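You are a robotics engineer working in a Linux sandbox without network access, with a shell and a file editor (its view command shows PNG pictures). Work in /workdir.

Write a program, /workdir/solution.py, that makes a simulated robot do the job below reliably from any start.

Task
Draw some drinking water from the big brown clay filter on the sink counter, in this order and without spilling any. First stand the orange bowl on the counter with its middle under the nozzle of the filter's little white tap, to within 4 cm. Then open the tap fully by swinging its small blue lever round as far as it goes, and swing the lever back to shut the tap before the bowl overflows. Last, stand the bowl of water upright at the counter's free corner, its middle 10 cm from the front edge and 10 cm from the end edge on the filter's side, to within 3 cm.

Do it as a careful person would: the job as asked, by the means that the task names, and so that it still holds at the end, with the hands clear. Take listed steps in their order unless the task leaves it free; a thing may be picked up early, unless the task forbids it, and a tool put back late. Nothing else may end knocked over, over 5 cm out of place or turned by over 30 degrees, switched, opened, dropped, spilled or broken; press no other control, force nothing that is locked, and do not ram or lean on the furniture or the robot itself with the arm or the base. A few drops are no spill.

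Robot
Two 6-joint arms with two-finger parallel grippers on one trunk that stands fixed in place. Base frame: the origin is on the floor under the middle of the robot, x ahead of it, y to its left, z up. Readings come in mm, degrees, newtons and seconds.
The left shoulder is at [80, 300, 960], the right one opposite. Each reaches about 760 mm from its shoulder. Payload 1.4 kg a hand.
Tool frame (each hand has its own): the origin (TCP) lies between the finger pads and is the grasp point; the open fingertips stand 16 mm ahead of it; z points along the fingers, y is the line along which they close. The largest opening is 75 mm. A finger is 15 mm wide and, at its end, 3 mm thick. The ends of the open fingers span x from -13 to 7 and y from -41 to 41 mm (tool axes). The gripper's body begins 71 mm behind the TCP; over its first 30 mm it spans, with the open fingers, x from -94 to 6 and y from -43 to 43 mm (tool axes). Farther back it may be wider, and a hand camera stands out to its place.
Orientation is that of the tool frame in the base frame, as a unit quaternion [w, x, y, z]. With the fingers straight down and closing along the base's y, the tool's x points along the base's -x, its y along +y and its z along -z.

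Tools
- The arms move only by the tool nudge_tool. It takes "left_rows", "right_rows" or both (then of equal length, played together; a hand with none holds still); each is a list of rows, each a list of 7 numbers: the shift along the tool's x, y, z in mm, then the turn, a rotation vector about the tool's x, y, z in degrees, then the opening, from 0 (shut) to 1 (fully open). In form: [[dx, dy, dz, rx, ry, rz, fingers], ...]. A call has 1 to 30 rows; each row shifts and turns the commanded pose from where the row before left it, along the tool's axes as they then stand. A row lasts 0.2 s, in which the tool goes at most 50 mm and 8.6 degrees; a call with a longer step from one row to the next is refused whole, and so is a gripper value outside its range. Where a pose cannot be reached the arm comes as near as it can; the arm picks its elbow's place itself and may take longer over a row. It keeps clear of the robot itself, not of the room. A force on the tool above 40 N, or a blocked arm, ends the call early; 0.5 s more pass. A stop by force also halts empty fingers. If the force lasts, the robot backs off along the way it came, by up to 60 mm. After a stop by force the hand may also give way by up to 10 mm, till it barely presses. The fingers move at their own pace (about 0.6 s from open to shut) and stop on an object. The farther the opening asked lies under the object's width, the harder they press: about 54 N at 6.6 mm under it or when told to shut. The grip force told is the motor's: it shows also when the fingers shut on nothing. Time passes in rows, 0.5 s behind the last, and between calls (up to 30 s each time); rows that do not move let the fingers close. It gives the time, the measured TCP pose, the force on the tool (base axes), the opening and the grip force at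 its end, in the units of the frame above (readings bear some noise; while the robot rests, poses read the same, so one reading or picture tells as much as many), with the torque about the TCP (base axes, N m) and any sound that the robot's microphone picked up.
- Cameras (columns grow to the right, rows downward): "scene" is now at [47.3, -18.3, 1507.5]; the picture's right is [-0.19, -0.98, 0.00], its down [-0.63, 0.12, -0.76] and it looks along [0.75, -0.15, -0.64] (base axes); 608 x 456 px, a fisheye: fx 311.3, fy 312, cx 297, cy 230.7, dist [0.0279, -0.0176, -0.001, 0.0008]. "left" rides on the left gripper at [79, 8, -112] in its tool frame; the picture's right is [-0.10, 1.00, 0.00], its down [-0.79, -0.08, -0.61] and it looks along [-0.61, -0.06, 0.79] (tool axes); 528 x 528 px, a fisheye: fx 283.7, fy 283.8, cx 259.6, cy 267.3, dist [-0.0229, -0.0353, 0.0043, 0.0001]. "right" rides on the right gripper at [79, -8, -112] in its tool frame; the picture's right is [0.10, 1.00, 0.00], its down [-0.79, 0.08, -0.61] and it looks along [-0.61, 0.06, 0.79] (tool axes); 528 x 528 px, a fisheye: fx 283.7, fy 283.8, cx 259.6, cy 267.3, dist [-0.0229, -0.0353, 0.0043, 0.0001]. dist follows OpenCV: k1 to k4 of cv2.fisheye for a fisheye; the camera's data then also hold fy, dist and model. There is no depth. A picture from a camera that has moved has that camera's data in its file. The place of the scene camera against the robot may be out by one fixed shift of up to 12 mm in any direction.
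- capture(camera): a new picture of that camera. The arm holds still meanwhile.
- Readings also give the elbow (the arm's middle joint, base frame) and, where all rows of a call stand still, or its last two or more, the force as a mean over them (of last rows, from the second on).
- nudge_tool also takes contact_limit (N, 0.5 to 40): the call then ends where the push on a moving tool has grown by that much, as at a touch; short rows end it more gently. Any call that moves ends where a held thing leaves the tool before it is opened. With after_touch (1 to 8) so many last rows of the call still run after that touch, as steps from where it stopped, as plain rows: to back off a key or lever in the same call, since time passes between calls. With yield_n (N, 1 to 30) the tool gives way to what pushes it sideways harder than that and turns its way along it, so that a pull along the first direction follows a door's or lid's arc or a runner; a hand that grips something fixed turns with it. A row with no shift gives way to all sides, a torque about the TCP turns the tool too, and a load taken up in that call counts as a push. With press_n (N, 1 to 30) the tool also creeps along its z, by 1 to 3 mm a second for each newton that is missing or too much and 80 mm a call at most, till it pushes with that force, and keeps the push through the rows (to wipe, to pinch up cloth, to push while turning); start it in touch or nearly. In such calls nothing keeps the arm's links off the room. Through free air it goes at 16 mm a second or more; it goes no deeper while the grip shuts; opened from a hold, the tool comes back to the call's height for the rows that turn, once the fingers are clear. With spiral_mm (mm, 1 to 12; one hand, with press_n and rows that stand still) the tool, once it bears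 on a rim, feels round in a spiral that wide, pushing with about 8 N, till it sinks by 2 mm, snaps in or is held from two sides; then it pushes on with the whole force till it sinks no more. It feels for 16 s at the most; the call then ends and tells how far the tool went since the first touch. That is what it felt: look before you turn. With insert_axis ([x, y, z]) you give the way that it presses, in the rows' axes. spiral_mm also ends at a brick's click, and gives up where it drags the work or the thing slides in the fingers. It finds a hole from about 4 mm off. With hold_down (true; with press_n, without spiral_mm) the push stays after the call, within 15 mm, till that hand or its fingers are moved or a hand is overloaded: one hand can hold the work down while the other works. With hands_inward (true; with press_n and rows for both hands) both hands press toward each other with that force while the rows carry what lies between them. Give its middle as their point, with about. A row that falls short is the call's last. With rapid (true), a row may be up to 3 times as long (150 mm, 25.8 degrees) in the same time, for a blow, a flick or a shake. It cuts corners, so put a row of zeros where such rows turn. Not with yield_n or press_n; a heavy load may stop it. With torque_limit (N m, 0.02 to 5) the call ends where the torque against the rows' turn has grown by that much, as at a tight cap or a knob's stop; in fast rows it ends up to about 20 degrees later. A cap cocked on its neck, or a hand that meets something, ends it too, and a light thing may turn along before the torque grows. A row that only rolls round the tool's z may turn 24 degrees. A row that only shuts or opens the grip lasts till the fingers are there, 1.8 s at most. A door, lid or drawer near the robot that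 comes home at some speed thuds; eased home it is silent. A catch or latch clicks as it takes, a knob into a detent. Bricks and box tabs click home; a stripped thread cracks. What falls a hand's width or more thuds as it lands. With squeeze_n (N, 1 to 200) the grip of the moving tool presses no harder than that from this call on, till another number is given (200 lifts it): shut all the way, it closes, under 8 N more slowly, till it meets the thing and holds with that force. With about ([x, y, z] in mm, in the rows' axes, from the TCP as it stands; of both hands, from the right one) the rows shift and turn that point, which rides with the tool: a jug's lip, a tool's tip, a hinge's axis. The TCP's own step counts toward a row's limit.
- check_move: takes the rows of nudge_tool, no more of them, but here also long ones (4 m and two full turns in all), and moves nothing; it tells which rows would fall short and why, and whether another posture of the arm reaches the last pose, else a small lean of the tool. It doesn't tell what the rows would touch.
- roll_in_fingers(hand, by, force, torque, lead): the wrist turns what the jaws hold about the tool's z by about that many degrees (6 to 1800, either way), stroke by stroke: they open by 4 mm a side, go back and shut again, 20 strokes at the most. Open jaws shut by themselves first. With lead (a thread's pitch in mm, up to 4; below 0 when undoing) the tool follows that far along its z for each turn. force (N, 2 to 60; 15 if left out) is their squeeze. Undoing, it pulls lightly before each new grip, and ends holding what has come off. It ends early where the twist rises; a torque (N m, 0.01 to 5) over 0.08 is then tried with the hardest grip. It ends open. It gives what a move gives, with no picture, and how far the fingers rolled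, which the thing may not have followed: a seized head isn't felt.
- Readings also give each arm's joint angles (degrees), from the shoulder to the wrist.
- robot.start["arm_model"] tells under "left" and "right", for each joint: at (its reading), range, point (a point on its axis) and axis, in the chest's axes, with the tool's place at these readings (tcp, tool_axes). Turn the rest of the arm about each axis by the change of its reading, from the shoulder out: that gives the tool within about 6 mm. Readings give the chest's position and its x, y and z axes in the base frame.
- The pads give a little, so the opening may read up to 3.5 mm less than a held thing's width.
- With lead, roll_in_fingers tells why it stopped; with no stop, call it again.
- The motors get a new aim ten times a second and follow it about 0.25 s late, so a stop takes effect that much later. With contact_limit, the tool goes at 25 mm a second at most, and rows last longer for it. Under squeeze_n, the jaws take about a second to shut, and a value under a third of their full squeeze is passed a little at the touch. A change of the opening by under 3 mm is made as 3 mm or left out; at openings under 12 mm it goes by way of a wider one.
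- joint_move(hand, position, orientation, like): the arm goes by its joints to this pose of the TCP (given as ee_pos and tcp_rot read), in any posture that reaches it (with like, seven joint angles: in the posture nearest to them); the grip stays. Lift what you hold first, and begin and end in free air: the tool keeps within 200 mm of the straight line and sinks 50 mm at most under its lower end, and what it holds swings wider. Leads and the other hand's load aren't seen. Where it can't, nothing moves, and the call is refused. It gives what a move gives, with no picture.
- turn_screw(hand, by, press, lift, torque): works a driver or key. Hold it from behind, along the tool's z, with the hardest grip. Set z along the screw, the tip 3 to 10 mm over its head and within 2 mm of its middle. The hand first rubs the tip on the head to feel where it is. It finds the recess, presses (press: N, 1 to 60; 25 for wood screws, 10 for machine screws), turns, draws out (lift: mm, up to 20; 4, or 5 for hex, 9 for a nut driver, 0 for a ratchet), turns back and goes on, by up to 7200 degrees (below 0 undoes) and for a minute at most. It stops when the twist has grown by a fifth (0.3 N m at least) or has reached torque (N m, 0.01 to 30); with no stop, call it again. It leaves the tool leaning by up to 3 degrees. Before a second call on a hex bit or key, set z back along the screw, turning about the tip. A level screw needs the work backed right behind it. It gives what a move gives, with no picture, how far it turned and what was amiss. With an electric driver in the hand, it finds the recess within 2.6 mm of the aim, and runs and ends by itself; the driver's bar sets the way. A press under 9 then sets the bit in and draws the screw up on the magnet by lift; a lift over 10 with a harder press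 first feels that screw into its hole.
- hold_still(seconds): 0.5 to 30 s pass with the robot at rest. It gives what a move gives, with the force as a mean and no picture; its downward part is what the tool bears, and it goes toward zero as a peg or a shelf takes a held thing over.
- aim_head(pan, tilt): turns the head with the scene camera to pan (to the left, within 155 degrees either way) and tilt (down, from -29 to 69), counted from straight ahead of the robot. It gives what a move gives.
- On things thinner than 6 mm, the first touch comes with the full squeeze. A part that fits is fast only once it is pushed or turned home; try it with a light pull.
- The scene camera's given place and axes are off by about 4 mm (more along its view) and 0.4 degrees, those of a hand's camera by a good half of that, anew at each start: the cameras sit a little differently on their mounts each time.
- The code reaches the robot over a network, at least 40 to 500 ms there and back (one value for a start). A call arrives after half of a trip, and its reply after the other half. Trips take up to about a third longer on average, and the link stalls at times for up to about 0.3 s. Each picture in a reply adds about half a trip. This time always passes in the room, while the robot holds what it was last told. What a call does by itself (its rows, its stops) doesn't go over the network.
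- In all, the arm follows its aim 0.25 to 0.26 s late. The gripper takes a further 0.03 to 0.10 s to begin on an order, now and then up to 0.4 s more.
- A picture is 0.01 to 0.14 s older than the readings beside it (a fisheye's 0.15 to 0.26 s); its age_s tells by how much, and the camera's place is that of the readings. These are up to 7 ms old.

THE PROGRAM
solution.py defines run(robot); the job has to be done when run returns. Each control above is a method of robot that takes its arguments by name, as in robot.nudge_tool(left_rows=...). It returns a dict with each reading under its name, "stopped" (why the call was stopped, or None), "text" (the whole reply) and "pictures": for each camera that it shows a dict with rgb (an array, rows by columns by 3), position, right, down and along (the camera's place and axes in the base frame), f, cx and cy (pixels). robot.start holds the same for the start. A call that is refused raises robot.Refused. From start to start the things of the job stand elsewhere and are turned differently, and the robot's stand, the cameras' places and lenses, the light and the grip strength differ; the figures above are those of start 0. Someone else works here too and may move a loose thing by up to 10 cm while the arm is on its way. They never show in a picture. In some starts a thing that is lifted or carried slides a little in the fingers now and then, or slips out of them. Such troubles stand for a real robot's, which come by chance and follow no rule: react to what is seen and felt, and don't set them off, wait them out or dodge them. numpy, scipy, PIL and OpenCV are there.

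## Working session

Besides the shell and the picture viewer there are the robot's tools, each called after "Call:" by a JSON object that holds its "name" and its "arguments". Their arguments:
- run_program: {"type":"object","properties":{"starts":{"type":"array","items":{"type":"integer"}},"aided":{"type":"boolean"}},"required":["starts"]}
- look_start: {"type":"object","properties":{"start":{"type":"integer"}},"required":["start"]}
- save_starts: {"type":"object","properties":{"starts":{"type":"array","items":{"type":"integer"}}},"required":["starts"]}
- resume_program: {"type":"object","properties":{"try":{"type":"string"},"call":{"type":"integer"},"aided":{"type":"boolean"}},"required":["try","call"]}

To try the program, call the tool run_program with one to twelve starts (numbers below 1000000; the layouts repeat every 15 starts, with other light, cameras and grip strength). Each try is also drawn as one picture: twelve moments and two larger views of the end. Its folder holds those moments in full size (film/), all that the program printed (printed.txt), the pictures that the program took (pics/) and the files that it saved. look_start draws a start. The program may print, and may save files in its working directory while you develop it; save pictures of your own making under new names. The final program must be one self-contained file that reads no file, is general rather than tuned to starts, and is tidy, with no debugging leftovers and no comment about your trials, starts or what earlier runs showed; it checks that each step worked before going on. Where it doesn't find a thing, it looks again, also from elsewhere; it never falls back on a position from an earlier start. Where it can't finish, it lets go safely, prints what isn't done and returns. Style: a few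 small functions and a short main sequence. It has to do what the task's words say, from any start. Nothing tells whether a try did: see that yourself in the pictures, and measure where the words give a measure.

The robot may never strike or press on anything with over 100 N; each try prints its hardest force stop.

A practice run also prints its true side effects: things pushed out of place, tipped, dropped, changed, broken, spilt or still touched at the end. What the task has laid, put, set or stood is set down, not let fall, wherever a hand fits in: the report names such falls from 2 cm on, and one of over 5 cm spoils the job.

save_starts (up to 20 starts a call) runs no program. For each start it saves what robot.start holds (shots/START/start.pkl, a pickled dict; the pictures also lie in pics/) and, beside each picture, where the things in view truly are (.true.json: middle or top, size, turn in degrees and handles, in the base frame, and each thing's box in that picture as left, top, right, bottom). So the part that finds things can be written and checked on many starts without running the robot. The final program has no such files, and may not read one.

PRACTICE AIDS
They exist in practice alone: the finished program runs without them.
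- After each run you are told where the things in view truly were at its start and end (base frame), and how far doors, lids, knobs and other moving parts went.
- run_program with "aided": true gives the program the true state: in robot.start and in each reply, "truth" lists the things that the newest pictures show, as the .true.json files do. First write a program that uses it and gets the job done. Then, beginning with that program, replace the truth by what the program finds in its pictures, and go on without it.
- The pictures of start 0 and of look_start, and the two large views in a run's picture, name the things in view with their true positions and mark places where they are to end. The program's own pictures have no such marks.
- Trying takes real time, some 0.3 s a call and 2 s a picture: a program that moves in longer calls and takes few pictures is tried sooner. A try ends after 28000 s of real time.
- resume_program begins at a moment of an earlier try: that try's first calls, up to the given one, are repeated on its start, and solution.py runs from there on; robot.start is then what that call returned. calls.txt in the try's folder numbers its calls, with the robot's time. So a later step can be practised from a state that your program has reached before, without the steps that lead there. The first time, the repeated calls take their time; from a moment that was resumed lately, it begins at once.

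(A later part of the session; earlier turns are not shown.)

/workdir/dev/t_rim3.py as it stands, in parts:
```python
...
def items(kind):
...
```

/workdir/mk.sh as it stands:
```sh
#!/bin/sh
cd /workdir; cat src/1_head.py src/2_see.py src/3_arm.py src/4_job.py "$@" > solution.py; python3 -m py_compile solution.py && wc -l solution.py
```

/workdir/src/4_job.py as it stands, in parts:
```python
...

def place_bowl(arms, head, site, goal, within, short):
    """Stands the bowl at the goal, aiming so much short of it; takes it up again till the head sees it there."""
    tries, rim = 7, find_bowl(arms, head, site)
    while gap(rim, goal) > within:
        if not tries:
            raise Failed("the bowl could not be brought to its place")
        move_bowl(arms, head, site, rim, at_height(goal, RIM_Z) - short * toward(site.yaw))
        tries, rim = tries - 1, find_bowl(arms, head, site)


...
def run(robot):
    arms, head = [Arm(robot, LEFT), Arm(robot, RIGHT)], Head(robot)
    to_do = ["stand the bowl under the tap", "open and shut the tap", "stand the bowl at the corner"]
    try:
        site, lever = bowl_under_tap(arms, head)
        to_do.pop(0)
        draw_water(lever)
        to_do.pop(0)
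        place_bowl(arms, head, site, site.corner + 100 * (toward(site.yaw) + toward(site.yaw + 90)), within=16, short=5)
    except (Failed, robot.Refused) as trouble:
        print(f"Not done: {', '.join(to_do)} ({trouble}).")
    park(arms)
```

Call:
{"name": "run_program", "arguments": {"starts": [300000,310006,320012,330003,340009,350015,360006,370012,380018,390009,400015,410021]}}

```text
start 300000: the program ran to its end; ended at 125 s after 77 calls; force stops 0; side effects: none; picture: runs/028_start300000/film.png
truly, at the start (base frame, mm): bowl middle [574.0, 25.0, 898.0], turned -68.0 degrees; sink counter near end top [573.0, 7.0, 870.0], turned -45.0 degrees; clay filter tap middle [615.0, -71.0, 1026.0], turned to 0.0 degrees (shut 0.0, open 80.0); clay water filter middle [732.0, -187.0, 995.0], turned -135.0 degrees
truly, at the end (base frame, mm): bowl middle [474.0, -32.0, 898.0], turned -68.0 degrees; sink counter near end top [573.0, 7.0, 870.0], turned -45.0 degrees; clay filter tap middle [615.0, -71.0, 1026.0], turned to -0.0 degrees (shut 0.0, open 80.0)
truly, parts that move: clay filter tap turns from 0 (shut) to 80 (open) degrees: 0 at the start, 0 to 80 on the way, -0 at the end; sink window lever turns from 0 (shut) to 60 (open) degrees: -0 at the start, -0 to -0 on the way, -0 at the end

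start 310006: the program ran to its end; ended at 117 s after 69 calls; force stops 0; side effects: none; picture: runs/028_start310006/film.png
truly, at the start (base frame, mm): bowl middle [504.0, 299.0, 898.0], turned -87.0 degrees; sink counter near end top [502.0, 219.0, 870.0], turned -45.0 degrees; clay filter tap middle [544.0, 141.0, 1026.0], turned to 0.0 degrees (shut 0.0, open 80.0); clay water filter middle [661.0, 25.0, 995.0], turned -135.0 degrees
truly, at the end (base frame, mm): bowl middle [403.0, 172.0, 898.0], turned -83.0 degrees; sink counter near end top [502.0, 219.0, 870.0], turned -45.0 degrees; clay filter tap middle [544.0, 141.0, 1026.0], turned to -0.0 degrees (shut 0.0, open 80.0)
truly, parts that move: clay filter tap turns from 0 (shut) to 80 (open) degrees: 0 at the start, 0 to 80 on the way, -0 at the end

start 320012: the program ran to its end; ended at 93 s after 72 calls; force stops 0; side effects: none; picture: runs/028_start320012/film.png
truly, at the start (base frame, mm): bowl middle [513.0, 159.0, 898.0], turned 173.0 degrees; sink counter near end top [502.0, 78.0, 870.0], turned -45.0 degrees; clay filter tap middle [544.0, 0.0, 1026.0], turned to 0.0 degrees (shut 0.0, open 80.0); clay water filter middle [661.0, -116.0, 995.0], turned -135.0 degrees
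truly, at the end (base frame, mm): bowl middle [401.0, 41.0, 898.0], turned 169.0 degrees; sink counter near end top [502.0, 78.0, 870.0], turned -45.0 degrees; clay filter tap middle [544.0, 0.0, 1026.0], turned to -0.0 degrees (shut 0.0, open 80.0); clay water filter middle [661.0, -116.0, 995.0], turned -135.0 degrees; clay filter top chamber middle [679.0, -134.0, 1220.0], turned -135.0 degrees
truly, parts that move: clay filter tap turns from 0 (shut) to 80 (open) degrees: 0 at the start, 0 to 80 on the way, -0 at the end; sink window lever turns from 0 (shut) to 60 (open) degrees: -0 at the start, -0 to -0 on the way, -0 at the end

start 330003: the program ran to its end; ended at 92 s after 70 calls; force stops 0; side effects: none; picture: runs/028_start330003/film.png
truly, at the start (base frame, mm): bowl middle [571.0, 291.0, 898.0], turned 76.0 degrees; sink counter near end top [573.0, 219.0, 870.0], turned -45.0 degrees; clay filter tap middle [615.0, 141.0, 1026.0], turned to 0.0 degrees (shut 0.0, open 80.0)
truly, at the end (base frame, mm): bowl middle [472.0, 170.0, 898.0], turned 81.0 degrees; sink counter near end top [573.0, 219.0, 870.0], turned -45.0 degrees; clay filter tap middle [615.0, 141.0, 1026.0], turned to -0.0 degrees (shut 0.0, open 80.0)
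truly, parts that move: clay filter tap turns from 0 (shut) to 80 (open) degrees: 0 at the start, 0 to 80 on the way, -0 at the end

start 340009: the program ran to its end; ended at 120 s after 74 calls; force stops 0; side effects: none; picture: runs/028_start340009/film.png
truly, at the start (base frame, mm): bowl middle [603.0, 172.0, 898.0], turned 71.0 degrees; sink counter near end top [608.0, 113.0, 870.0], turned -45.0 degrees; clay filter tap middle [651.0, 35.0, 1026.0], turned to 0.0 degrees (shut 0.0, open 80.0); clay water filter middle [767.0, -81.0, 995.0], turned -135.0 degrees
truly, at the end (base frame, mm): bowl middle [510.0, 70.0, 898.0], turned 71.0 degrees; sink counter near end top [608.0, 113.0, 870.0], turned -45.0 degrees; clay filter tap middle [651.0, 35.0, 1026.0], turned to -0.0 degrees (shut 0.0, open 80.0)
truly, parts that move: clay filter tap turns from 0 (shut) to 80 (open) degrees: 0 at the start, 0 to 80 on the way, -0 at the end

start 350015: the program ran to its end; ended at 99 s after 75 calls; force stops 0; side effects: none; picture: runs/028_start350015/film.png
truly, at the start (base frame, mm): bowl middle [506.0, 168.0, 898.0], turned -129.0 degrees; sink counter near end top [502.0, 78.0, 870.0], turned -45.0 degrees; clay filter tap middle [544.0, 0.0, 1026.0], turned to 0.0 degrees (shut 0.0, open 80.0); clay water filter middle [661.0, -116.0, 995.0], turned -135.0 degrees; clay filter top chamber middle [679.0, -134.0, 1220.0], turned -135.0 degrees
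truly, at the end (base frame, mm): bowl middle [399.0, 30.0, 898.0], turned -131.0 degrees; sink counter near end top [502.0, 78.0, 870.0], turned -45.0 degrees; clay filter tap middle [544.0, 0.0, 1026.0], turned to -0.0 degrees (shut 0.0, open 80.0); clay water filter middle [661.0, -116.0, 995.0], turned -135.0 degrees; clay filter top chamber middle [679.0, -134.0, 1220.0], turned -135.0 degrees
truly, parts that move: clay filter tap turns from 0 (shut) to 80 (open) degrees: 0 at the start, 0 to 80 on the way, -0 at the end; sink window lever turns from 0 (shut) to 60 (open) degrees: -0 at the start, -0 to -0 on the way, -0 at the end

start 360006: the program ran to its end; ended at 117 s after 79 calls; force stops 0; side effects: none; picture: runs/028_start360006/film.png
truly, at the start (base frame, mm): bowl middle [624.0, 204.0, 898.0], turned 165.0 degrees; sink counter near end top [643.0, 148.0, 870.0], turned -45.0 degrees; clay filter tap middle [686.0, 71.0, 1026.0], turned to 0.0 degrees (shut 0.0, open 80.0)
truly, at the end (base frame, mm): bowl middle [541.0, 105.0, 898.0], turned 171.0 degrees; sink counter near end top [643.0, 148.0, 870.0], turned -45.0 degrees; clay filter tap middle [686.0, 71.0, 1026.0], turned to -0.0 degrees (shut 0.0, open 80.0)
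truly, parts that move: clay filter tap turns from 0 (shut) to 80 (open) degrees: 0 at the start, 0 to 80 on the way, -0 at the end

start 370012: the program ran to its end; ended at 96 s after 77 calls; force stops 0; side effects: none; picture: runs/028_start370012/film.png
truly, at the start (base frame, mm): bowl middle [567.0, 273.0, 898.0], turned -162.0 degrees; sink counter near end top [573.0, 219.0, 870.0], turned -45.0 degrees; clay filter tap middle [615.0, 141.0, 1026.0], turned to 0.0 degrees (shut 0.0, open 80.0)
truly, at the end (base frame, mm): bowl middle [482.0, 170.0, 898.0], turned -167.0 degrees; sink counter near end top [573.0, 219.0, 870.0], turned -45.0 degrees; clay filter tap middle [615.0, 141.0, 1026.0], turned to -0.0 degrees (shut 0.0, open 80.0)
truly, parts that move: clay filter tap turns from 0 (shut) to 80 (open) degrees: 0 at the start, 0 to 80 on the way, -0 at the end

start 380018: the program ran to its end; ended at 94 s after 67 calls; force stops 0; side effects: none; picture: runs/028_start380018/film.png
truly, at the start (base frame, mm): bowl middle [459.0, 192.0, 898.0], turned 3.0 degrees; sink counter near end top [502.0, 148.0, 870.0], turned -45.0 degrees; clay filter tap middle [544.0, 71.0, 1026.0], turned to 0.0 degrees (shut 0.0, open 80.0); clay water filter middle [661.0, -46.0, 995.0], turned -135.0 degrees
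truly, at the end (base frame, mm): bowl middle [407.0, 107.0, 898.0], turned 0.0 degrees; sink counter near end top [502.0, 148.0, 870.0], turned -45.0 degrees; clay filter tap middle [544.0, 71.0, 1026.0], turned to -0.0 degrees (shut 0.0, open 80.0)
truly, parts that move: clay filter tap turns from 0 (shut) to 80 (open) degrees: 0 at the start, 0 to 80 on the way, -0 at the end

start 390009: the program ran to its end; ended at 113 s after 77 calls; force stops 0; side effects: none; picture: runs/028_start390009/film.png
truly, at the start (base frame, mm): bowl middle [607.0, 52.0, 898.0], turned -162.0 degrees; sink counter near end top [573.0, -64.0, 870.0], turned -45.0 degrees; clay filter tap middle [615.0, -141.0, 1026.0], turned to 0.0 degrees (shut 0.0, open 80.0); clay water filter middle [732.0, -258.0, 995.0], turned -135.0 degrees
truly, at the end (base frame, mm): bowl middle [478.0, -103.0, 898.0], turned -151.0 degrees; sink counter near end top [573.0, -64.0, 870.0], turned -45.0 degrees; clay filter tap middle [615.0, -141.0, 1026.0], turned to -0.0 degrees (shut 0.0, open 80.0); clay water filter middle [732.0, -258.0, 995.0], turned -135.0 degrees; clay filter top chamber middle [750.0, -276.0, 1220.0], turned -135.0 degrees
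truly, parts that move: clay filter tap turns from 0 (shut) to 80 (open) degrees: 0 at the start, 0 to 80 on the way, -0 at the end; sink window lever turns from 0 (shut) to 60 (open) degrees: -0 at the start, -0 to -0 on the way, -0 at the end

start 400015: the program ran to its end; ended at 99 s after 72 calls; force stops 0; side effects: none; picture: runs/028_start400015/film.png
truly, at the start (base frame, mm): bowl middle [466.0, 186.0, 898.0], turned 118.0 degrees; sink counter near end top [502.0, 148.0, 870.0], turned -45.0 degrees; clay filter tap middle [544.0, 71.0, 1026.0], turned to 0.0 degrees (shut 0.0, open 80.0); clay water filter middle [661.0, -46.0, 995.0], turned -135.0 degrees
truly, at the end (base frame, mm): bowl middle [400.0, 100.0, 898.0], turned 103.0 degrees; sink counter near end top [502.0, 148.0, 870.0], turned -45.0 degrees; clay filter tap middle [544.0, 71.0, 1026.0], turned to -0.0 degrees (shut 0.0, open 80.0)
truly, parts that move: clay filter tap turns from 0 (shut) to 80 (open) degrees: 0 at the start, 0 to 80 on the way, -0 at the end

start 410021: the program ran to its end; ended at 143 s after 81 calls; force stops 0; side effects: none; picture: runs/028_start410021/film.png
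truly, at the start (base frame, mm): bowl middle [564.0, 171.0, 898.0], turned 14.0 degrees; sink counter near end top [600.0, 110.0, 870.0], turned 0.0 degrees; clay filter tap middle [685.0, 85.0, 1026.0], turned to 0.0 degrees (shut 0.0, open 80.0); used coffee cup middle [752.0, 388.0, 760.0], turned 70.0 degrees
truly, at the end (base frame, mm): bowl middle [560.0, 9.0, 898.0], turned 6.0 degrees; sink counter near end top [600.0, 110.0, 870.0], turned 0.0 degrees; clay filter tap middle [685.0, 85.0, 1026.0], turned to -0.0 degrees (shut 0.0, open 80.0)
truly, parts that move: clay filter tap turns from 0 (shut) to 80 (open) degrees: 0 at the start, 0 to 80 on the way, -0 at the end; sink window lever turns from 0 (shut) to 60 (open) degrees: -0 at the start, -0 to -0 on the way, -0 at the end
```

```bash
cd /workdir && for d in runs/028*; do echo "$d: $(cat $d/printed.txt | tr '\n' ' ' | cut -c1-200)"; done; ls runs/028_start410021 runs/028_start410021/film | head -40; python3 - <<'E'
import numpy as np
R={300000:((474,-32),(615,-71)),310006:((403,172),(544,141)),320012:((401,41),(544,0)),330003:((472,170),(615,141)),340009:((510,70),(651,35)),350015:((399,30),(544,0)),360006:((541,105),(686,71)),370012:((482,170),(615,141)),380018:((407,107),(544,71)),390009:((478,-103),(615,-141)),400015:((400,100),(544,71))}
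for k,(b,t) in R.items(): print(k,k%15,np.hypot(b[0]-t[0]+134,b[1]-t[1]-28).round(1))
print(410021,np.hypot(560-570,9-10))
E
```

```text
runs/028_start300000: 
runs/028_start310006: 
runs/028_start320012: 
runs/028_start330003: 
runs/028_start340009: 
runs/028_start350015: 
runs/028_start360006: 
runs/028_start370012: 
runs/028_start380018: 
runs/028_start390009: 
runs/028_start400015: 
runs/028_start410021: 
runs/028_start410021:
calls.txt
film
film.png
pics
printed.txt
solution.py

runs/028_start410021/film:
00_0s.png
01_13s.png
02_19s.png
03_31s.png
04_48s.png
05_55s.png
06_77s.png
07_91s.png
08_106s.png
09_119s.png
10_132s.png
11_143s.png
300000 0 13.0
310006 1 7.6
320012 2 15.8
330003 3 9.1
340009 4 9.9
350015 5 11.2
360006 6 12.5
370012 7 1.4
380018 8 8.5
390009 9 10.4
400015 10 10.0
410021 10.04987562112089
```

View /workdir/runs/028_start410021/film.png

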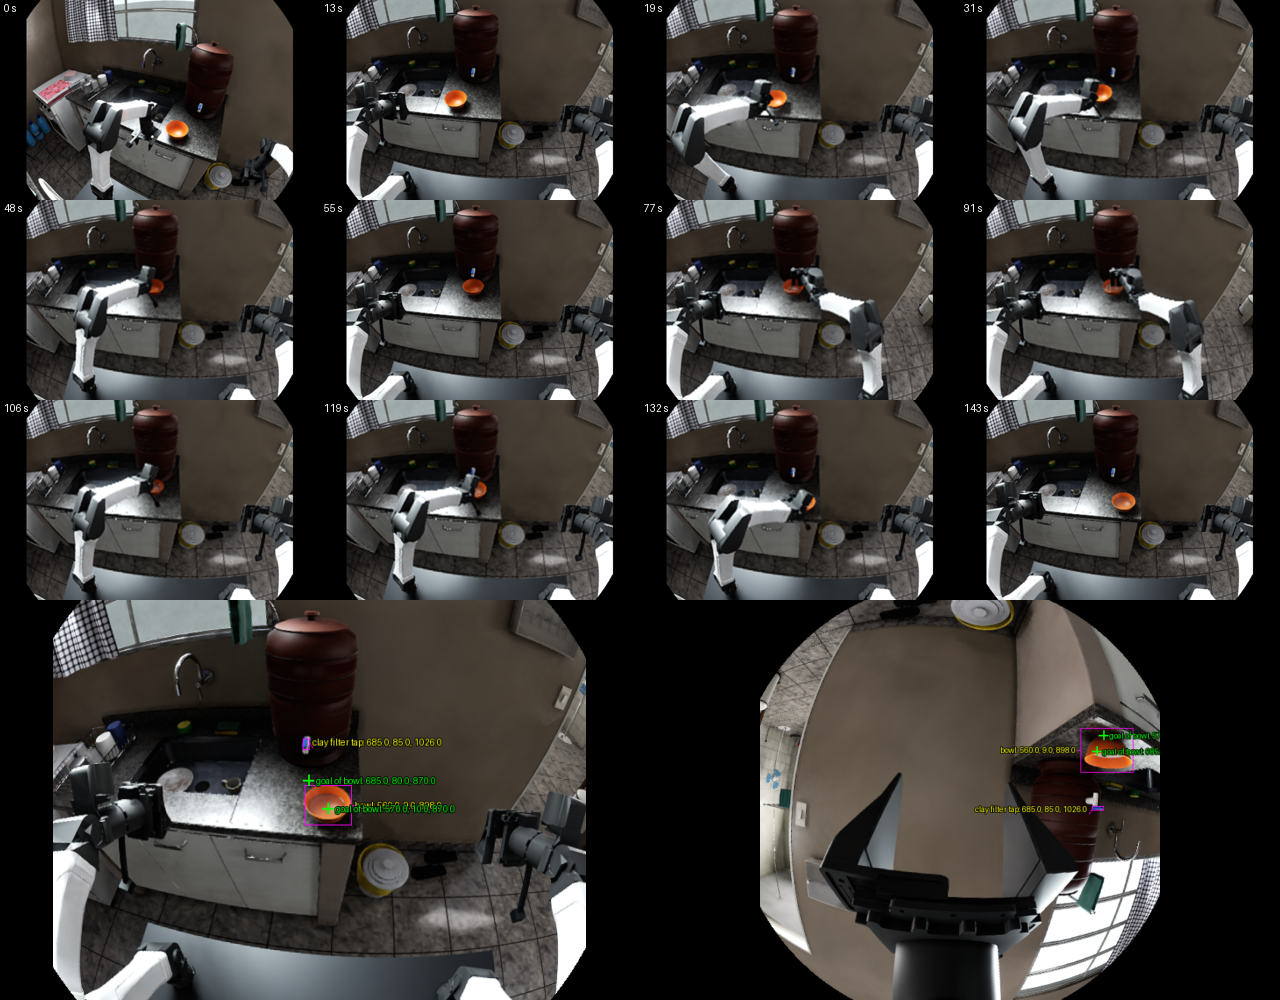

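View /workdir/runs/028_start390009/film.png

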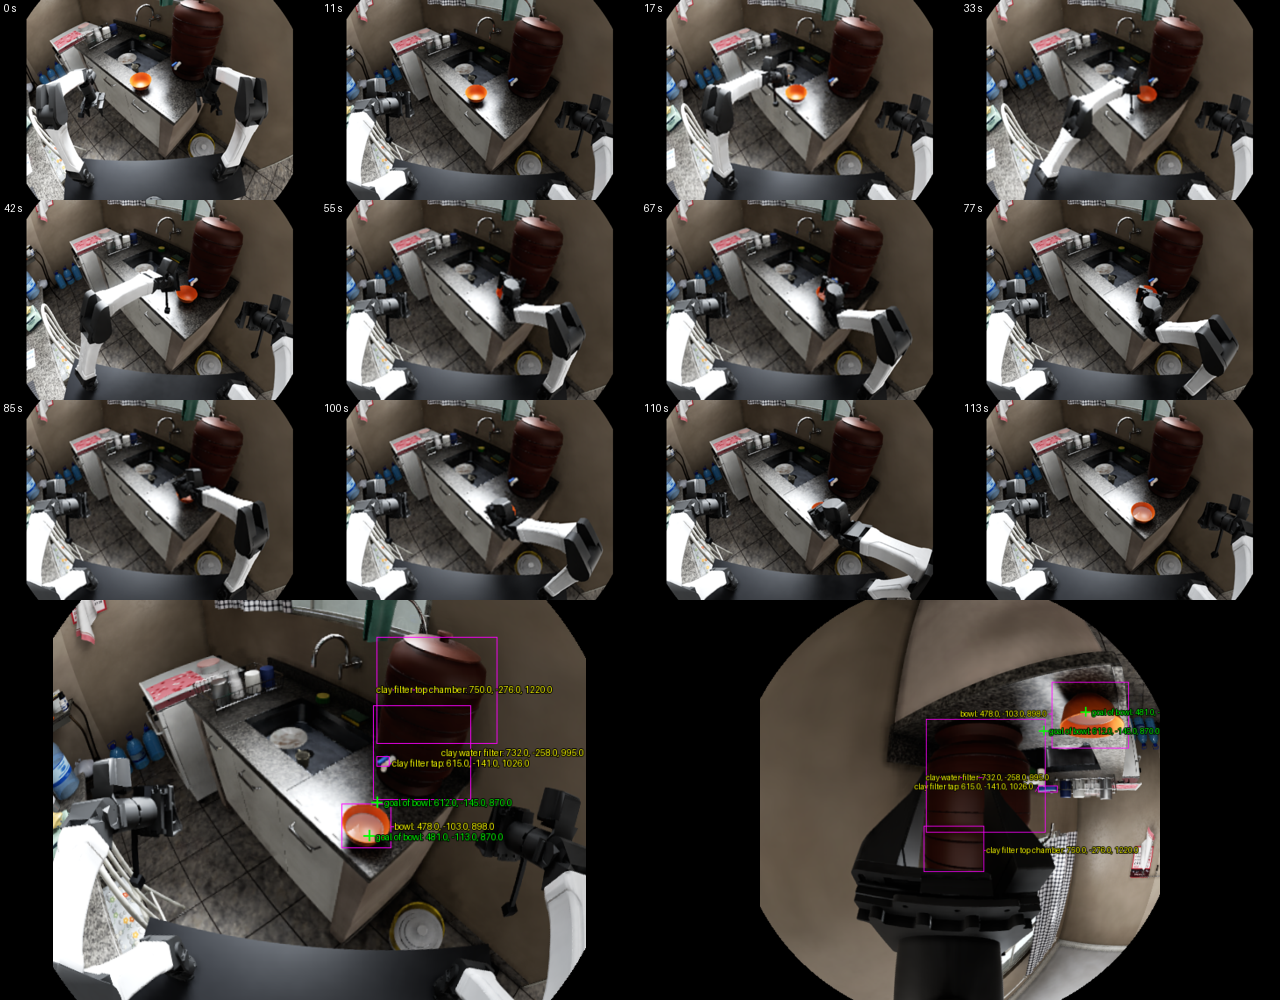

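```bash
cd /workdir && python3 - <<'E'
p='src/4_job.py';s=open(p).read()
for a,b in [("def place_bowl(arms, head, site, goal, within, short):","def place_bowl(arms, head, site, goal, within, short=0):"),
 ("within=16, short=5)","within=16)")]:
    assert a in s; s=s.replace(a,b)
open(p,'w').write(s)
E
./mk.sh; md5sum solution.py; awk 'length>120' solution.py; python3 -c "
for n in [420012,430018,440024,460005,470011,480002,490013,500009,510005,520016,530012,540008]: print(n,n%15)"
```

```text
649 solution.py
295ab30573d5b82cc28e6cf3edce5d6b  solution.py
420012 12
430018 13
440024 14
460005 0
470011 1
480002 2
490013 8
500009 14
510005 5
520016 11
530012 2
540008 8
```

Call:
{"name": "run_program", "arguments": {"starts": [420012,430018,440024,460005,470011,480002,490013,500009,510005,520016,530012,540008]}}

```text
start 420012: the program ran to its end; ended at 107 s after 75 calls; force stops 0; side effects: none; picture: runs/029_start420012/film.png
truly, at the start (base frame, mm): bowl middle [614.0, -2.0, 898.0], turned 125.0 degrees; sink counter near end top [573.0, -64.0, 870.0], turned -45.0 degrees; clay filter tap middle [615.0, -141.0, 1026.0], turned to 0.0 degrees (shut 0.0, open 80.0); clay water filter middle [732.0, -258.0, 995.0], turned -135.0 degrees
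truly, at the end (base frame, mm): bowl middle [470.0, -110.0, 898.0], turned 117.0 degrees; sink counter near end top [573.0, -64.0, 870.0], turned -45.0 degrees; clay filter tap middle [615.0, -141.0, 1026.0], turned to -0.0 degrees (shut 0.0, open 80.0); clay filter top chamber middle [750.0, -276.0, 1220.0], turned -135.0 degrees
truly, parts that move: clay filter tap turns from 0 (shut) to 80 (open) degrees: 0 at the start, 0 to 80 on the way, -0 at the end; sink window lever turns from 0 (shut) to 60 (open) degrees: -0 at the start, -0 to -0 on the way, -0 at the end

start 430018: the program ran to its end; ended at 92 s after 71 calls; force stops 0; side effects: none; picture: runs/029_start430018/film.png
truly, at the start (base frame, mm): bowl middle [475.0, 117.0, 898.0], turned 57.0 degrees; sink counter near end top [502.0, 78.0, 870.0], turned -45.0 degrees; clay filter tap middle [544.0, 0.0, 1026.0], turned to 0.0 degrees (shut 0.0, open 80.0); clay water filter middle [661.0, -116.0, 995.0], turned -135.0 degrees; used coffee cup middle [824.0, 236.0, 760.0], turned 25.0 degrees
truly, at the end (base frame, mm): bowl middle [409.0, 31.0, 898.0], turned 59.0 degrees; sink counter near end top [502.0, 78.0, 870.0], turned -45.0 degrees; clay filter tap middle [544.0, 0.0, 1026.0], turned to -0.0 degrees (shut 0.0, open 80.0); clay water filter middle [661.0, -116.0, 995.0], turned -135.0 degrees; clay filter top chamber middle [679.0, -134.0, 1220.0], turned -135.0 degrees
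truly, parts that move: clay filter tap turns from 0 (shut) to 80 (open) degrees: 0 at the start, 0 to 80 on the way, -0 at the end; sink window lever turns from 0 (shut) to 60 (open) degrees: -0 at the start, -0 to -0 on the way, -0 at the end

start 440024: the program ran to its end; ended at 108 s after 77 calls; force stops 0; side effects: none; picture: runs/029_start440024/film.png
truly, at the start (base frame, mm): bowl middle [646.0, 267.0, 898.0], turned -78.0 degrees; sink counter near end top [608.0, 184.0, 870.0], turned -45.0 degrees; clay filter tap middle [651.0, 106.0, 1026.0], turned to 0.0 degrees (shut 0.0, open 80.0)
truly, at the end (base frame, mm): bowl middle [519.0, 136.0, 898.0], turned -63.0 degrees; sink counter near end top [608.0, 184.0, 870.0], turned -45.0 degrees; clay filter tap middle [651.0, 106.0, 1026.0], turned to -0.0 degrees (shut 0.0, open 80.0)
truly, parts that move: clay filter tap turns from 0 (shut) to 80 (open) degrees: 0 at the start, 0 to 80 on the way, -0 at the end

start 460005: the program ran to its end; ended at 115 s after 72 calls; force stops 0; side effects: none; picture: runs/029_start460005/film.png
truly, at the start (base frame, mm): bowl middle [574.0, 25.0, 898.0], turned -68.0 degrees; sink counter near end top [573.0, 7.0, 870.0], turned -45.0 degrees; clay filter tap middle [615.0, -71.0, 1026.0], turned to 0.0 degrees (shut 0.0, open 80.0); clay water filter middle [732.0, -187.0, 995.0], turned -135.0 degrees
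truly, at the end (base frame, mm): bowl middle [477.0, -39.0, 898.0], turned -71.0 degrees; sink counter near end top [573.0, 7.0, 870.0], turned -45.0 degrees; clay filter tap middle [615.0, -71.0, 1026.0], turned to -0.0 degrees (shut 0.0, open 80.0)
truly, parts that move: clay filter tap turns from 0 (shut) to 80 (open) degrees: 0 at the start, 0 to 80 on the way, -0 at the end; sink window lever turns from 0 (shut) to 60 (open) degrees: -0 at the start, -0 to -0 on the way, -0 at the end

start 470011: the program ran to its end; ended at 93 s after 71 calls; force stops 0; side effects: none; picture: runs/029_start470011/film.png
truly, at the start (base frame, mm): bowl middle [504.0, 299.0, 898.0], turned -87.0 degrees; sink counter near end top [502.0, 219.0, 870.0], turned -45.0 degrees; clay filter tap middle [544.0, 141.0, 1026.0], turned to 0.0 degrees (shut 0.0, open 80.0); clay water filter middle [661.0, 25.0, 995.0], turned -135.0 degrees
truly, at the end (base frame, mm): bowl middle [412.0, 167.0, 898.0], turned -90.0 degrees; sink counter near end top [502.0, 219.0, 870.0], turned -45.0 degrees; clay filter tap middle [544.0, 141.0, 1026.0], turned to -0.0 degrees (shut 0.0, open 80.0)
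truly, parts that move: clay filter tap turns from 0 (shut) to 80 (open) degrees: 0 at the start, 0 to 80 on the way, -0 at the end

start 480002: the program ran to its end; ended at 110 s after 87 calls; force stops 0; side effects: none; picture: runs/029_start480002/film.png
truly, at the start (base frame, mm): bowl middle [513.0, 159.0, 898.0], turned 173.0 degrees; sink counter near end top [502.0, 78.0, 870.0], turned -45.0 degrees; clay filter tap middle [544.0, 0.0, 1026.0], turned to 0.0 degrees (shut 0.0, open 80.0); clay water filter middle [661.0, -116.0, 995.0], turned -135.0 degrees
truly, at the end (base frame, mm): bowl middle [415.0, 29.0, 898.0], turned 170.0 degrees; sink counter near end top [502.0, 78.0, 870.0], turned -45.0 degrees; clay filter tap middle [544.0, 0.0, 1026.0], turned to 0.0 degrees (shut 0.0, open 80.0); clay water filter middle [661.0, -116.0, 995.0], turned -135.0 degrees; clay filter top chamber middle [679.0, -134.0, 1220.0], turned -135.0 degrees
truly, parts that move: clay filter tap turns from 0 (shut) to 80 (open) degrees: 0 at the start, 0 to 80 on the way, 0 at the end; sink window lever turns from 0 (shut) to 60 (open) degrees: -0 at the start, -0 to -0 on the way, -0 at the end

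start 490013: the program ran to its end; ended at 105 s after 69 calls; force stops 0; side effects: none; picture: runs/029_start490013/film.png
truly, at the start (base frame, mm): bowl middle [459.0, 192.0, 898.0], turned 3.0 degrees; sink counter near end top [502.0, 148.0, 870.0], turned -45.0 degrees; clay filter tap middle [544.0, 71.0, 1026.0], turned to 0.0 degrees (shut 0.0, open 80.0); clay water filter middle [661.0, -46.0, 995.0], turned -135.0 degrees
truly, at the end (base frame, mm): bowl middle [417.0, 103.0, 898.0], turned 3.0 degrees; sink counter near end top [502.0, 148.0, 870.0], turned -45.0 degrees; clay filter tap middle [544.0, 71.0, 1026.0], turned to -0.0 degrees (shut 0.0, open 80.0)
truly, parts that move: clay filter tap turns from 0 (shut) to 80 (open) degrees: 0 at the start, 0 to 80 on the way, -0 at the end

start 500009: the program ran to its end; ended at 130 s after 74 calls; force stops 0; side effects: none; picture: runs/029_start500009/film.png
truly, at the start (base frame, mm): bowl middle [646.0, 267.0, 898.0], turned -78.0 degrees; sink counter near end top [608.0, 184.0, 870.0], turned -45.0 degrees; clay filter tap middle [651.0, 106.0, 1026.0], turned to 0.0 degrees (shut 0.0, open 80.0)
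truly, at the end (base frame, mm): bowl middle [516.0, 133.0, 898.0], turned -73.0 degrees; sink counter near end top [608.0, 184.0, 870.0], turned -45.0 degrees; clay filter tap middle [651.0, 106.0, 1026.0], turned to -0.0 degrees (shut 0.0, open 80.0)
truly, parts that move: clay filter tap turns from 0 (shut) to 80 (open) degrees: 0 at the start, 0 to 80 on the way, -0 at the end

start 510005: the program ran to its end; ended at 96 s after 72 calls; force stops 0; side effects: none; picture: runs/029_start510005/film.png
truly, at the start (base frame, mm): bowl middle [506.0, 168.0, 898.0], turned -129.0 degrees; sink counter near end top [502.0, 78.0, 870.0], turned -45.0 degrees; clay filter tap middle [544.0, 0.0, 1026.0], turned to 0.0 degrees (shut 0.0, open 80.0); clay water filter middle [661.0, -116.0, 995.0], turned -135.0 degrees; clay filter top chamber middle [679.0, -134.0, 1220.0], turned -135.0 degrees
truly, at the end (base frame, mm): bowl middle [410.0, 30.0, 898.0], turned -137.0 degrees; sink counter near end top [502.0, 78.0, 870.0], turned -45.0 degrees; clay filter tap middle [544.0, 0.0, 1026.0], turned to -0.0 degrees (shut 0.0, open 80.0); clay water filter middle [661.0, -116.0, 995.0], turned -135.0 degrees; clay filter top chamber middle [679.0, -134.0, 1220.0], turned -135.0 degrees
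truly, parts that move: clay filter tap turns from 0 (shut) to 80 (open) degrees: 0 at the start, 0 to 80 on the way, -0 at the end; sink window lever turns from 0 (shut) to 60 (open) degrees: -0 at the start, -0 to -0 on the way, -0 at the end

start 520016: the program ran to its end; ended at 110 s after 75 calls; force stops 0; side effects: none; picture: runs/029_start520016/film.png
truly, at the start (base frame, mm): bowl middle [564.0, 171.0, 898.0], turned 14.0 degrees; sink counter near end top [600.0, 110.0, 870.0], turned 0.0 degrees; clay filter tap middle [685.0, 85.0, 1026.0], turned to 0.0 degrees (shut 0.0, open 80.0); used coffee cup middle [752.0, 388.0, 760.0], turned 70.0 degrees
truly, at the end (base frame, mm): bowl middle [566.0, 4.0, 898.0], turned 9.0 degrees; sink counter near end top [600.0, 110.0, 870.0], turned 0.0 degrees; clay filter tap middle [685.0, 85.0, 1026.0], turned to -0.0 degrees (shut 0.0, open 80.0)
truly, parts that move: clay filter tap turns from 0 (shut) to 80 (open) degrees: 0 at the start, 0 to 80 on the way, -0 at the end; sink window lever turns from 0 (shut) to 60 (open) degrees: -0 at the start, -0 to -0 on the way, -0 at the end

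start 530012: the program ran to its end; ended at 112 s after 72 calls; force stops 0; side effects: none; picture: runs/029_start530012/film.png
truly, at the start (base frame, mm): bowl middle [513.0, 159.0, 898.0], turned 173.0 degrees; sink counter near end top [502.0, 78.0, 870.0], turned -45.0 degrees; clay filter tap middle [544.0, 0.0, 1026.0], turned to 0.0 degrees (shut 0.0, open 80.0); clay water filter middle [661.0, -116.0, 995.0], turned -135.0 degrees; clay filter top chamber middle [679.0, -134.0, 1220.0], turned -135.0 degrees
truly, at the end (base frame, mm): bowl middle [413.0, 31.0, 898.0], turned 170.0 degrees; sink counter near end top [502.0, 78.0, 870.0], turned -45.0 degrees; clay filter tap middle [544.0, 0.0, 1026.0], turned to -0.0 degrees (shut 0.0, open 80.0); clay water filter middle [661.0, -116.0, 995.0], turned -135.0 degrees; clay filter top chamber middle [679.0, -134.0, 1220.0], turned -135.0 degrees
truly, parts that move: clay filter tap turns from 0 (shut) to 80 (open) degrees: 0 at the start, 0 to 80 on the way, -0 at the end; sink window lever turns from 0 (shut) to 60 (open) degrees: -0 at the start, -0 to -0 on the way, -0 at the end

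start 540008: the program ran to its end; ended at 100 s after 70 calls; force stops 0; side effects: none; picture: runs/029_start540008/film.png
truly, at the start (base frame, mm): bowl middle [459.0, 192.0, 898.0], turned 3.0 degrees; sink counter near end top [502.0, 148.0, 870.0], turned -45.0 degrees; clay filter tap middle [544.0, 71.0, 1026.0], turned to 0.0 degrees (shut 0.0, open 80.0); clay water filter middle [661.0, -46.0, 995.0], turned -135.0 degrees
truly, at the end (base frame, mm): bowl middle [409.0, 100.0, 898.0], turned -4.0 degrees; sink counter near end top [502.0, 148.0, 870.0], turned -45.0 degrees; clay filter tap middle [544.0, 71.0, 1026.0], turned to -0.0 degrees (shut 0.0, open 80.0)
truly, parts that move: clay filter tap turns from 0 (shut) to 80 (open) degrees: 0 at the start, 0 to 80 on the way, -0 at the end
```

```bash
cd /workdir && cat runs/029*/printed.txt; cut -c1-110 runs/029_start480002/calls.txt | head -100; ls runs/029_start480002/pics | grep png | tr '\n' ' '; python3 -c "
for n in [560013,570004,580011,590002,600009,620015,630003,640009,650001,660007,670014,680006]: print(n,n%15)"
```

```text
1 1.6 s nudge_tool
2 4.6 s nudge_tool
3 6.2 s nudge_tool
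4 9.2 s nudge_tool
5 10.7 s aim_head
6 10.8 s capture
7 11.1 s capture
8 13.4 s nudge_tool
9 13.5 s capture
10 14.9 s nudge_tool
11 14.9 s capture
12 16.3 s nudge_tool
13 17.7 s nudge_tool
14 18.9 s nudge_tool
15 18.9 s capture
16 20.1 s nudge_tool
17 20.8 s nudge_tool
18 22.4 s nudge_tool
19 24.0 s nudge_tool
20 25.6 s nudge_tool
21 27.2 s nudge_tool
22 28.0 s nudge_tool
23 29.0 s nudge_tool
24 29.9 s nudge_tool
25 30.9 s nudge_tool
26 31.9 s nudge_tool
27 32.9 s nudge_tool
28 33.9 s nudge_tool
29 35.5 s nudge_tool
30 36.9 s nudge_tool
31 37.0 s capture
32 39.5 s nudge_tool
33 39.5 s capture
34 41.1 s nudge_tool
35 41.2 s capture
36 42.9 s nudge_tool
37 42.9 s capture
38 44.0 s nudge_tool
39 49.2 s nudge_tool
40 49.3 s capture
41 56.0 s hold_still
42 57.4 s nudge_tool
43 63.0 s nudge_tool
44 63.1 s capture
45 64.7 s nudge_tool
46 64.8 s capture
47 67.3 s nudge_tool
48 67.3 s capture
49 68.7 s nudge_tool
50 68.8 s capture
51 70.2 s nudge_tool
52 71.6 s nudge_tool
53 72.5 s nudge_tool
54 72.6 s capture
55 73.7 s nudge_tool
56 74.7 s nudge_tool
57 75.5 s nudge_tool
58 77.3 s nudge_tool
59 79.1 s nudge_tool
60 80.8 s nudge_tool
61 81.8 s nudge_tool
62 83.4 s nudge_tool
63 84.7 s nudge_tool
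64 84.8 s capture
65 86.0 s nudge_tool
66 86.0 s capture
67 87.4 s nudge_tool
68 87.5 s capture
69 89.0 s nudge_tool
70 90.3 s nudge_tool
71 91.5 s nudge_tool
72 91.6 s capture
73 92.8 s nudge_tool
74 93.8 s nudge_tool
75 95.4 s nudge_tool
76 96.2 s nudge_tool
77 97.1 s nudge_tool
78 98.1 s nudge_tool
79 99.1 s nudge_tool
80 100.2 s nudge_tool
81 101.2 s nudge_tool
82 103.0 s nudge_tool
83 104.6 s nudge_tool
84 105.6 s nudge_tool
85 107.0 s nudge_tool
86 107.0 s capture
87 110.0 s nudge_tool
000_left.png 000_right.png 000_scene.png 007_scene.png 008_scene.png 010_left.png 012_left.png 017_scene.png 036_scene.png 038_left.png 040_left.png 043_left.png 047_left.png 053_left.png 055_scene.png 057_left.png 059_left.png 064_scene.png 076_scene.png 078_left.png 080_left.png 085_scene.png 101_scene.png 560013 3
570004 4
580011 6
590002 7
600009 9
620015 5
630003 3
640009 4
650001 6
660007 7
670014 9
680006 11
```

Call:
{"name": "run_program", "arguments": {"starts": [560013,570004,580011,590002,600009,620015,630003,640009,650001,660007,670014,680006]}}

```text
start 560013: the program ran to its end; ended at 104 s after 69 calls; force stops 0; side effects: none; picture: runs/030_start560013/film.png
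truly, at the start (base frame, mm): bowl middle [571.0, 291.0, 898.0], turned 76.0 degrees; sink counter near end top [573.0, 219.0, 870.0], turned -45.0 degrees; clay filter tap middle [615.0, 141.0, 1026.0], turned to 0.0 degrees (shut 0.0, open 80.0)
truly, at the end (base frame, mm): bowl middle [479.0, 170.0, 898.0], turned 75.0 degrees; sink counter near end top [573.0, 219.0, 870.0], turned -45.0 degrees; clay filter tap middle [615.0, 141.0, 1026.0], turned to -0.0 degrees (shut 0.0, open 80.0)
truly, parts that move: clay filter tap turns from 0 (shut) to 80 (open) degrees: 0 at the start, 0 to 80 on the way, -0 at the end

start 570004: the program ran to its end; ended at 116 s after 92 calls; force stops 0; side effects: none; picture: runs/030_start570004/film.png
truly, at the start (base frame, mm): bowl middle [603.0, 172.0, 898.0], turned 71.0 degrees; sink counter near end top [608.0, 113.0, 870.0], turned -45.0 degrees; clay filter tap middle [651.0, 35.0, 1026.0], turned to 0.0 degrees (shut 0.0, open 80.0); clay water filter middle [767.0, -81.0, 995.0], turned -135.0 degrees
truly, at the end (base frame, mm): bowl middle [518.0, 66.0, 898.0], turned 65.0 degrees; sink counter near end top [608.0, 113.0, 870.0], turned -45.0 degrees; clay filter tap middle [651.0, 35.0, 1026.0], turned to -0.0 degrees (shut 0.0, open 80.0)
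truly, parts that move: clay filter tap turns from 0 (shut) to 80 (open) degrees: 0 at the start, 0 to 80 on the way, -0 at the end

start 580011: the program ran to its end; ended at 107 s after 71 calls; force stops 0; side effects: none; picture: runs/030_start580011/film.png
truly, at the start (base frame, mm): bowl middle [624.0, 204.0, 898.0], turned 165.0 degrees; sink counter near end top [643.0, 148.0, 870.0], turned -45.0 degrees; clay filter tap middle [686.0, 71.0, 1026.0], turned to 0.0 degrees (shut 0.0, open 80.0)
truly, at the end (base frame, mm): bowl middle [556.0, 100.0, 898.0], turned 157.0 degrees; sink counter near end top [643.0, 148.0, 870.0], turned -45.0 degrees; clay filter tap middle [686.0, 71.0, 1026.0], turned to -0.0 degrees (shut 0.0, open 80.0)
truly, parts that move: clay filter tap turns from 0 (shut) to 80 (open) degrees: 0 at the start, 0 to 80 on the way, -0 at the end

start 590002: the program ran to its end; ended at 109 s after 72 calls; force stops 0; side effects: none; picture: runs/030_start590002/film.png
truly, at the start (base frame, mm): bowl middle [567.0, 273.0, 898.0], turned -162.0 degrees; sink counter near end top [573.0, 219.0, 870.0], turned -45.0 degrees; clay filter tap middle [615.0, 141.0, 1026.0], turned to 0.0 degrees (shut 0.0, open 80.0)
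truly, at the end (base frame, mm): bowl middle [480.0, 169.0, 898.0], turned -162.0 degrees; sink counter near end top [573.0, 219.0, 870.0], turned -45.0 degrees; clay filter tap middle [615.0, 141.0, 1026.0], turned to -0.0 degrees (shut 0.0, open 80.0)
truly, parts that move: clay filter tap turns from 0 (shut) to 80 (open) degrees: 0 at the start, 0 to 80 on the way, -0 at the end

start 600009: the program ran to its end; ended at 128 s after 75 calls; force stops 0; side effects: none; picture: runs/030_start600009/film.png
truly, at the start (base frame, mm): bowl middle [607.0, 52.0, 898.0], turned -162.0 degrees; sink counter near end top [573.0, -64.0, 870.0], turned -45.0 degrees; clay filter tap middle [615.0, -141.0, 1026.0], turned to 0.0 degrees (shut 0.0, open 80.0); clay water filter middle [732.0, -258.0, 995.0], turned -135.0 degrees
truly, at the end (base frame, mm): bowl middle [478.0, -108.0, 898.0], turned -165.0 degrees; sink counter near end top [573.0, -64.0, 870.0], turned -45.0 degrees; clay filter tap middle [615.0, -141.0, 1026.0], turned to -0.0 degrees (shut 0.0, open 80.0); clay water filter middle [732.0, -258.0, 995.0], turned -135.0 degrees; clay filter top chamber middle [750.0, -276.0, 1220.0], turned -135.0 degrees
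truly, parts that move: clay filter tap turns from 0 (shut) to 80 (open) degrees: 0 at the start, 0 to 80 on the way, -0 at the end; sink window lever turns from 0 (shut) to 60 (open) degrees: -0 at the start, -0 to -0 on the way, -0 at the end

start 620015: the program ran to its end; ended at 112 s after 72 calls; force stops 0; side effects: none; picture: runs/030_start620015/film.png
truly, at the start (base frame, mm): bowl middle [506.0, 168.0, 898.0], turned -129.0 degrees; sink counter near end top [502.0, 78.0, 870.0], turned -45.0 degrees; clay filter tap middle [544.0, 0.0, 1026.0], turned to 0.0 degrees (shut 0.0, open 80.0); clay water filter middle [661.0, -116.0, 995.0], turned -135.0 degrees; clay filter top chamber middle [679.0, -134.0, 1220.0], turned -135.0 degrees
truly, at the end (base frame, mm): bowl middle [412.0, 30.0, 898.0], turned -141.0 degrees; sink counter near end top [502.0, 78.0, 870.0], turned -45.0 degrees; clay filter tap middle [544.0, 0.0, 1026.0], turned to -0.0 degrees (shut 0.0, open 80.0); clay water filter middle [661.0, -116.0, 995.0], turned -135.0 degrees; clay filter top chamber middle [679.0, -134.0, 1220.0], turned -135.0 degrees
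truly, parts that move: clay filter tap turns from 0 (shut) to 80 (open) degrees: 0 at the start, 0 to 80 on the way, -0 at the end; sink window lever turns from 0 (shut) to 60 (open) degrees: -0 at the start, -0 to -0 on the way, -0 at the end

start 630003: the program ran to its end; ended at 94 s after 71 calls; force stops 0; side effects: none; picture: runs/030_start630003/film.png
truly, at the start (base frame, mm): bowl middle [571.0, 291.0, 898.0], turned 76.0 degrees; sink counter near end top [573.0, 219.0, 870.0], turned -45.0 degrees; clay filter tap middle [615.0, 141.0, 1026.0], turned to 0.0 degrees (shut 0.0, open 80.0)
truly, at the end (base frame, mm): bowl middle [477.0, 169.0, 898.0], turned 70.0 degrees; sink counter near end top [573.0, 219.0, 870.0], turned -45.0 degrees; clay filter tap middle [615.0, 141.0, 1026.0], turned to -0.0 degrees (shut 0.0, open 80.0)
truly, parts that move: clay filter tap turns from 0 (shut) to 80 (open) degrees: 0 at the start, 0 to 80 on the way, -0 at the end

start 640009: the program ran to its end; ended at 104 s after 73 calls; force stops 0; side effects: none; picture: runs/030_start640009/film.png
truly, at the start (base frame, mm): bowl middle [603.0, 172.0, 898.0], turned 71.0 degrees; sink counter near end top [608.0, 113.0, 870.0], turned -45.0 degrees; clay filter tap middle [651.0, 35.0, 1026.0], turned to 0.0 degrees (shut 0.0, open 80.0); clay water filter middle [767.0, -81.0, 995.0], turned -135.0 degrees
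truly, at the end (base frame, mm): bowl middle [517.0, 69.0, 898.0], turned 71.0 degrees; sink counter near end top [608.0, 113.0, 870.0], turned -45.0 degrees; clay filter tap middle [651.0, 35.0, 1026.0], turned to -0.0 degrees (shut 0.0, open 80.0)
truly, parts that move: clay filter tap turns from 0 (shut) to 80 (open) degrees: 0 at the start, 0 to 80 on the way, -0 at the end

start 650001: the program ran to its end; ended at 125 s after 78 calls; force stops 0; side effects: none; picture: runs/030_start650001/film.png
truly, at the start (base frame, mm): bowl middle [624.0, 204.0, 898.0], turned 165.0 degrees; sink counter near end top [643.0, 148.0, 870.0], turned -45.0 degrees; clay filter tap middle [686.0, 71.0, 1026.0], turned to 0.0 degrees (shut 0.0, open 80.0)
truly, at the end (base frame, mm): bowl middle [549.0, 95.0, 898.0], turned 171.0 degrees; sink counter near end top [643.0, 148.0, 870.0], turned -45.0 degrees; clay filter tap middle [686.0, 71.0, 1026.0], turned to 0.0 degrees (shut 0.0, open 80.0)
truly, parts that move: clay filter tap turns from 0 (shut) to 80 (open) degrees: 0 at the start, 0 to 80 on the way, 0 at the end

start 660007: the program ran to its end; ended at 96 s after 71 calls; force stops 0; side effects: none; picture: runs/030_start660007/film.png
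truly, at the start (base frame, mm): bowl middle [567.0, 273.0, 898.0], turned -162.0 degrees; sink counter near end top [573.0, 219.0, 870.0], turned -45.0 degrees; clay filter tap middle [615.0, 141.0, 1026.0], turned to 0.0 degrees (shut 0.0, open 80.0)
truly, at the end (base frame, mm): bowl middle [478.0, 172.0, 898.0], turned -172.0 degrees; sink counter near end top [573.0, 219.0, 870.0], turned -45.0 degrees; clay filter tap middle [615.0, 141.0, 1026.0], turned to -0.0 degrees (shut 0.0, open 80.0)
truly, parts that move: clay filter tap turns from 0 (shut) to 80 (open) degrees: 0 at the start, 0 to 80 on the way, -0 at the end

start 670014: the program ran to its end; ended at 113 s after 76 calls; force stops 0; side effects: none; picture: runs/030_start670014/film.png
truly, at the start (base frame, mm): bowl middle [607.0, 52.0, 898.0], turned -162.0 degrees; sink counter near end top [573.0, -64.0, 870.0], turned -45.0 degrees; clay filter tap middle [615.0, -141.0, 1026.0], turned to 0.0 degrees (shut 0.0, open 80.0); clay water filter middle [732.0, -258.0, 995.0], turned -135.0 degrees
truly, at the end (base frame, mm): bowl middle [476.0, -107.0, 898.0], turned -158.0 degrees; sink counter near end top [573.0, -64.0, 870.0], turned -45.0 degrees; clay filter tap middle [615.0, -141.0, 1026.0], turned to -0.0 degrees (shut 0.0, open 80.0); clay water filter middle [732.0, -258.0, 995.0], turned -135.0 degrees; clay filter top chamber middle [750.0, -276.0, 1220.0], turned -135.0 degrees
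truly, parts that move: clay filter tap turns from 0 (shut) to 80 (open) degrees: 0 at the start, 0 to 80 on the way, -0 at the end; sink window lever turns from 0 (shut) to 60 (open) degrees: -0 at the start, -0 to -0 on the way, -0 at the end

start 680006: the program ran to its end; ended at 122 s after 78 calls; force stops 0; side effects: none; picture: runs/030_start680006/film.png
truly, at the start (base frame, mm): bowl middle [564.0, 171.0, 898.0], turned 14.0 degrees; sink counter near end top [600.0, 110.0, 870.0], turned 0.0 degrees; clay filter tap middle [685.0, 85.0, 1026.0], turned to 0.0 degrees (shut 0.0, open 80.0); used coffee cup middle [752.0, 388.0, 760.0], turned 70.0 degrees
truly, at the end (base frame, mm): bowl middle [567.0, 5.0, 898.0], turned 5.0 degrees; sink counter near end top [600.0, 110.0, 870.0], turned 0.0 degrees; clay filter tap middle [685.0, 85.0, 1026.0], turned to -0.0 degrees (shut 0.0, open 80.0)
truly, parts that move: clay filter tap turns from 0 (shut) to 80 (open) degrees: 0 at the start, 0 to 80 on the way, -0 at the end; sink window lever turns from 0 (shut) to 60 (open) degrees: -0 at the start, -0 to -0 on the way, -0 at the end
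```

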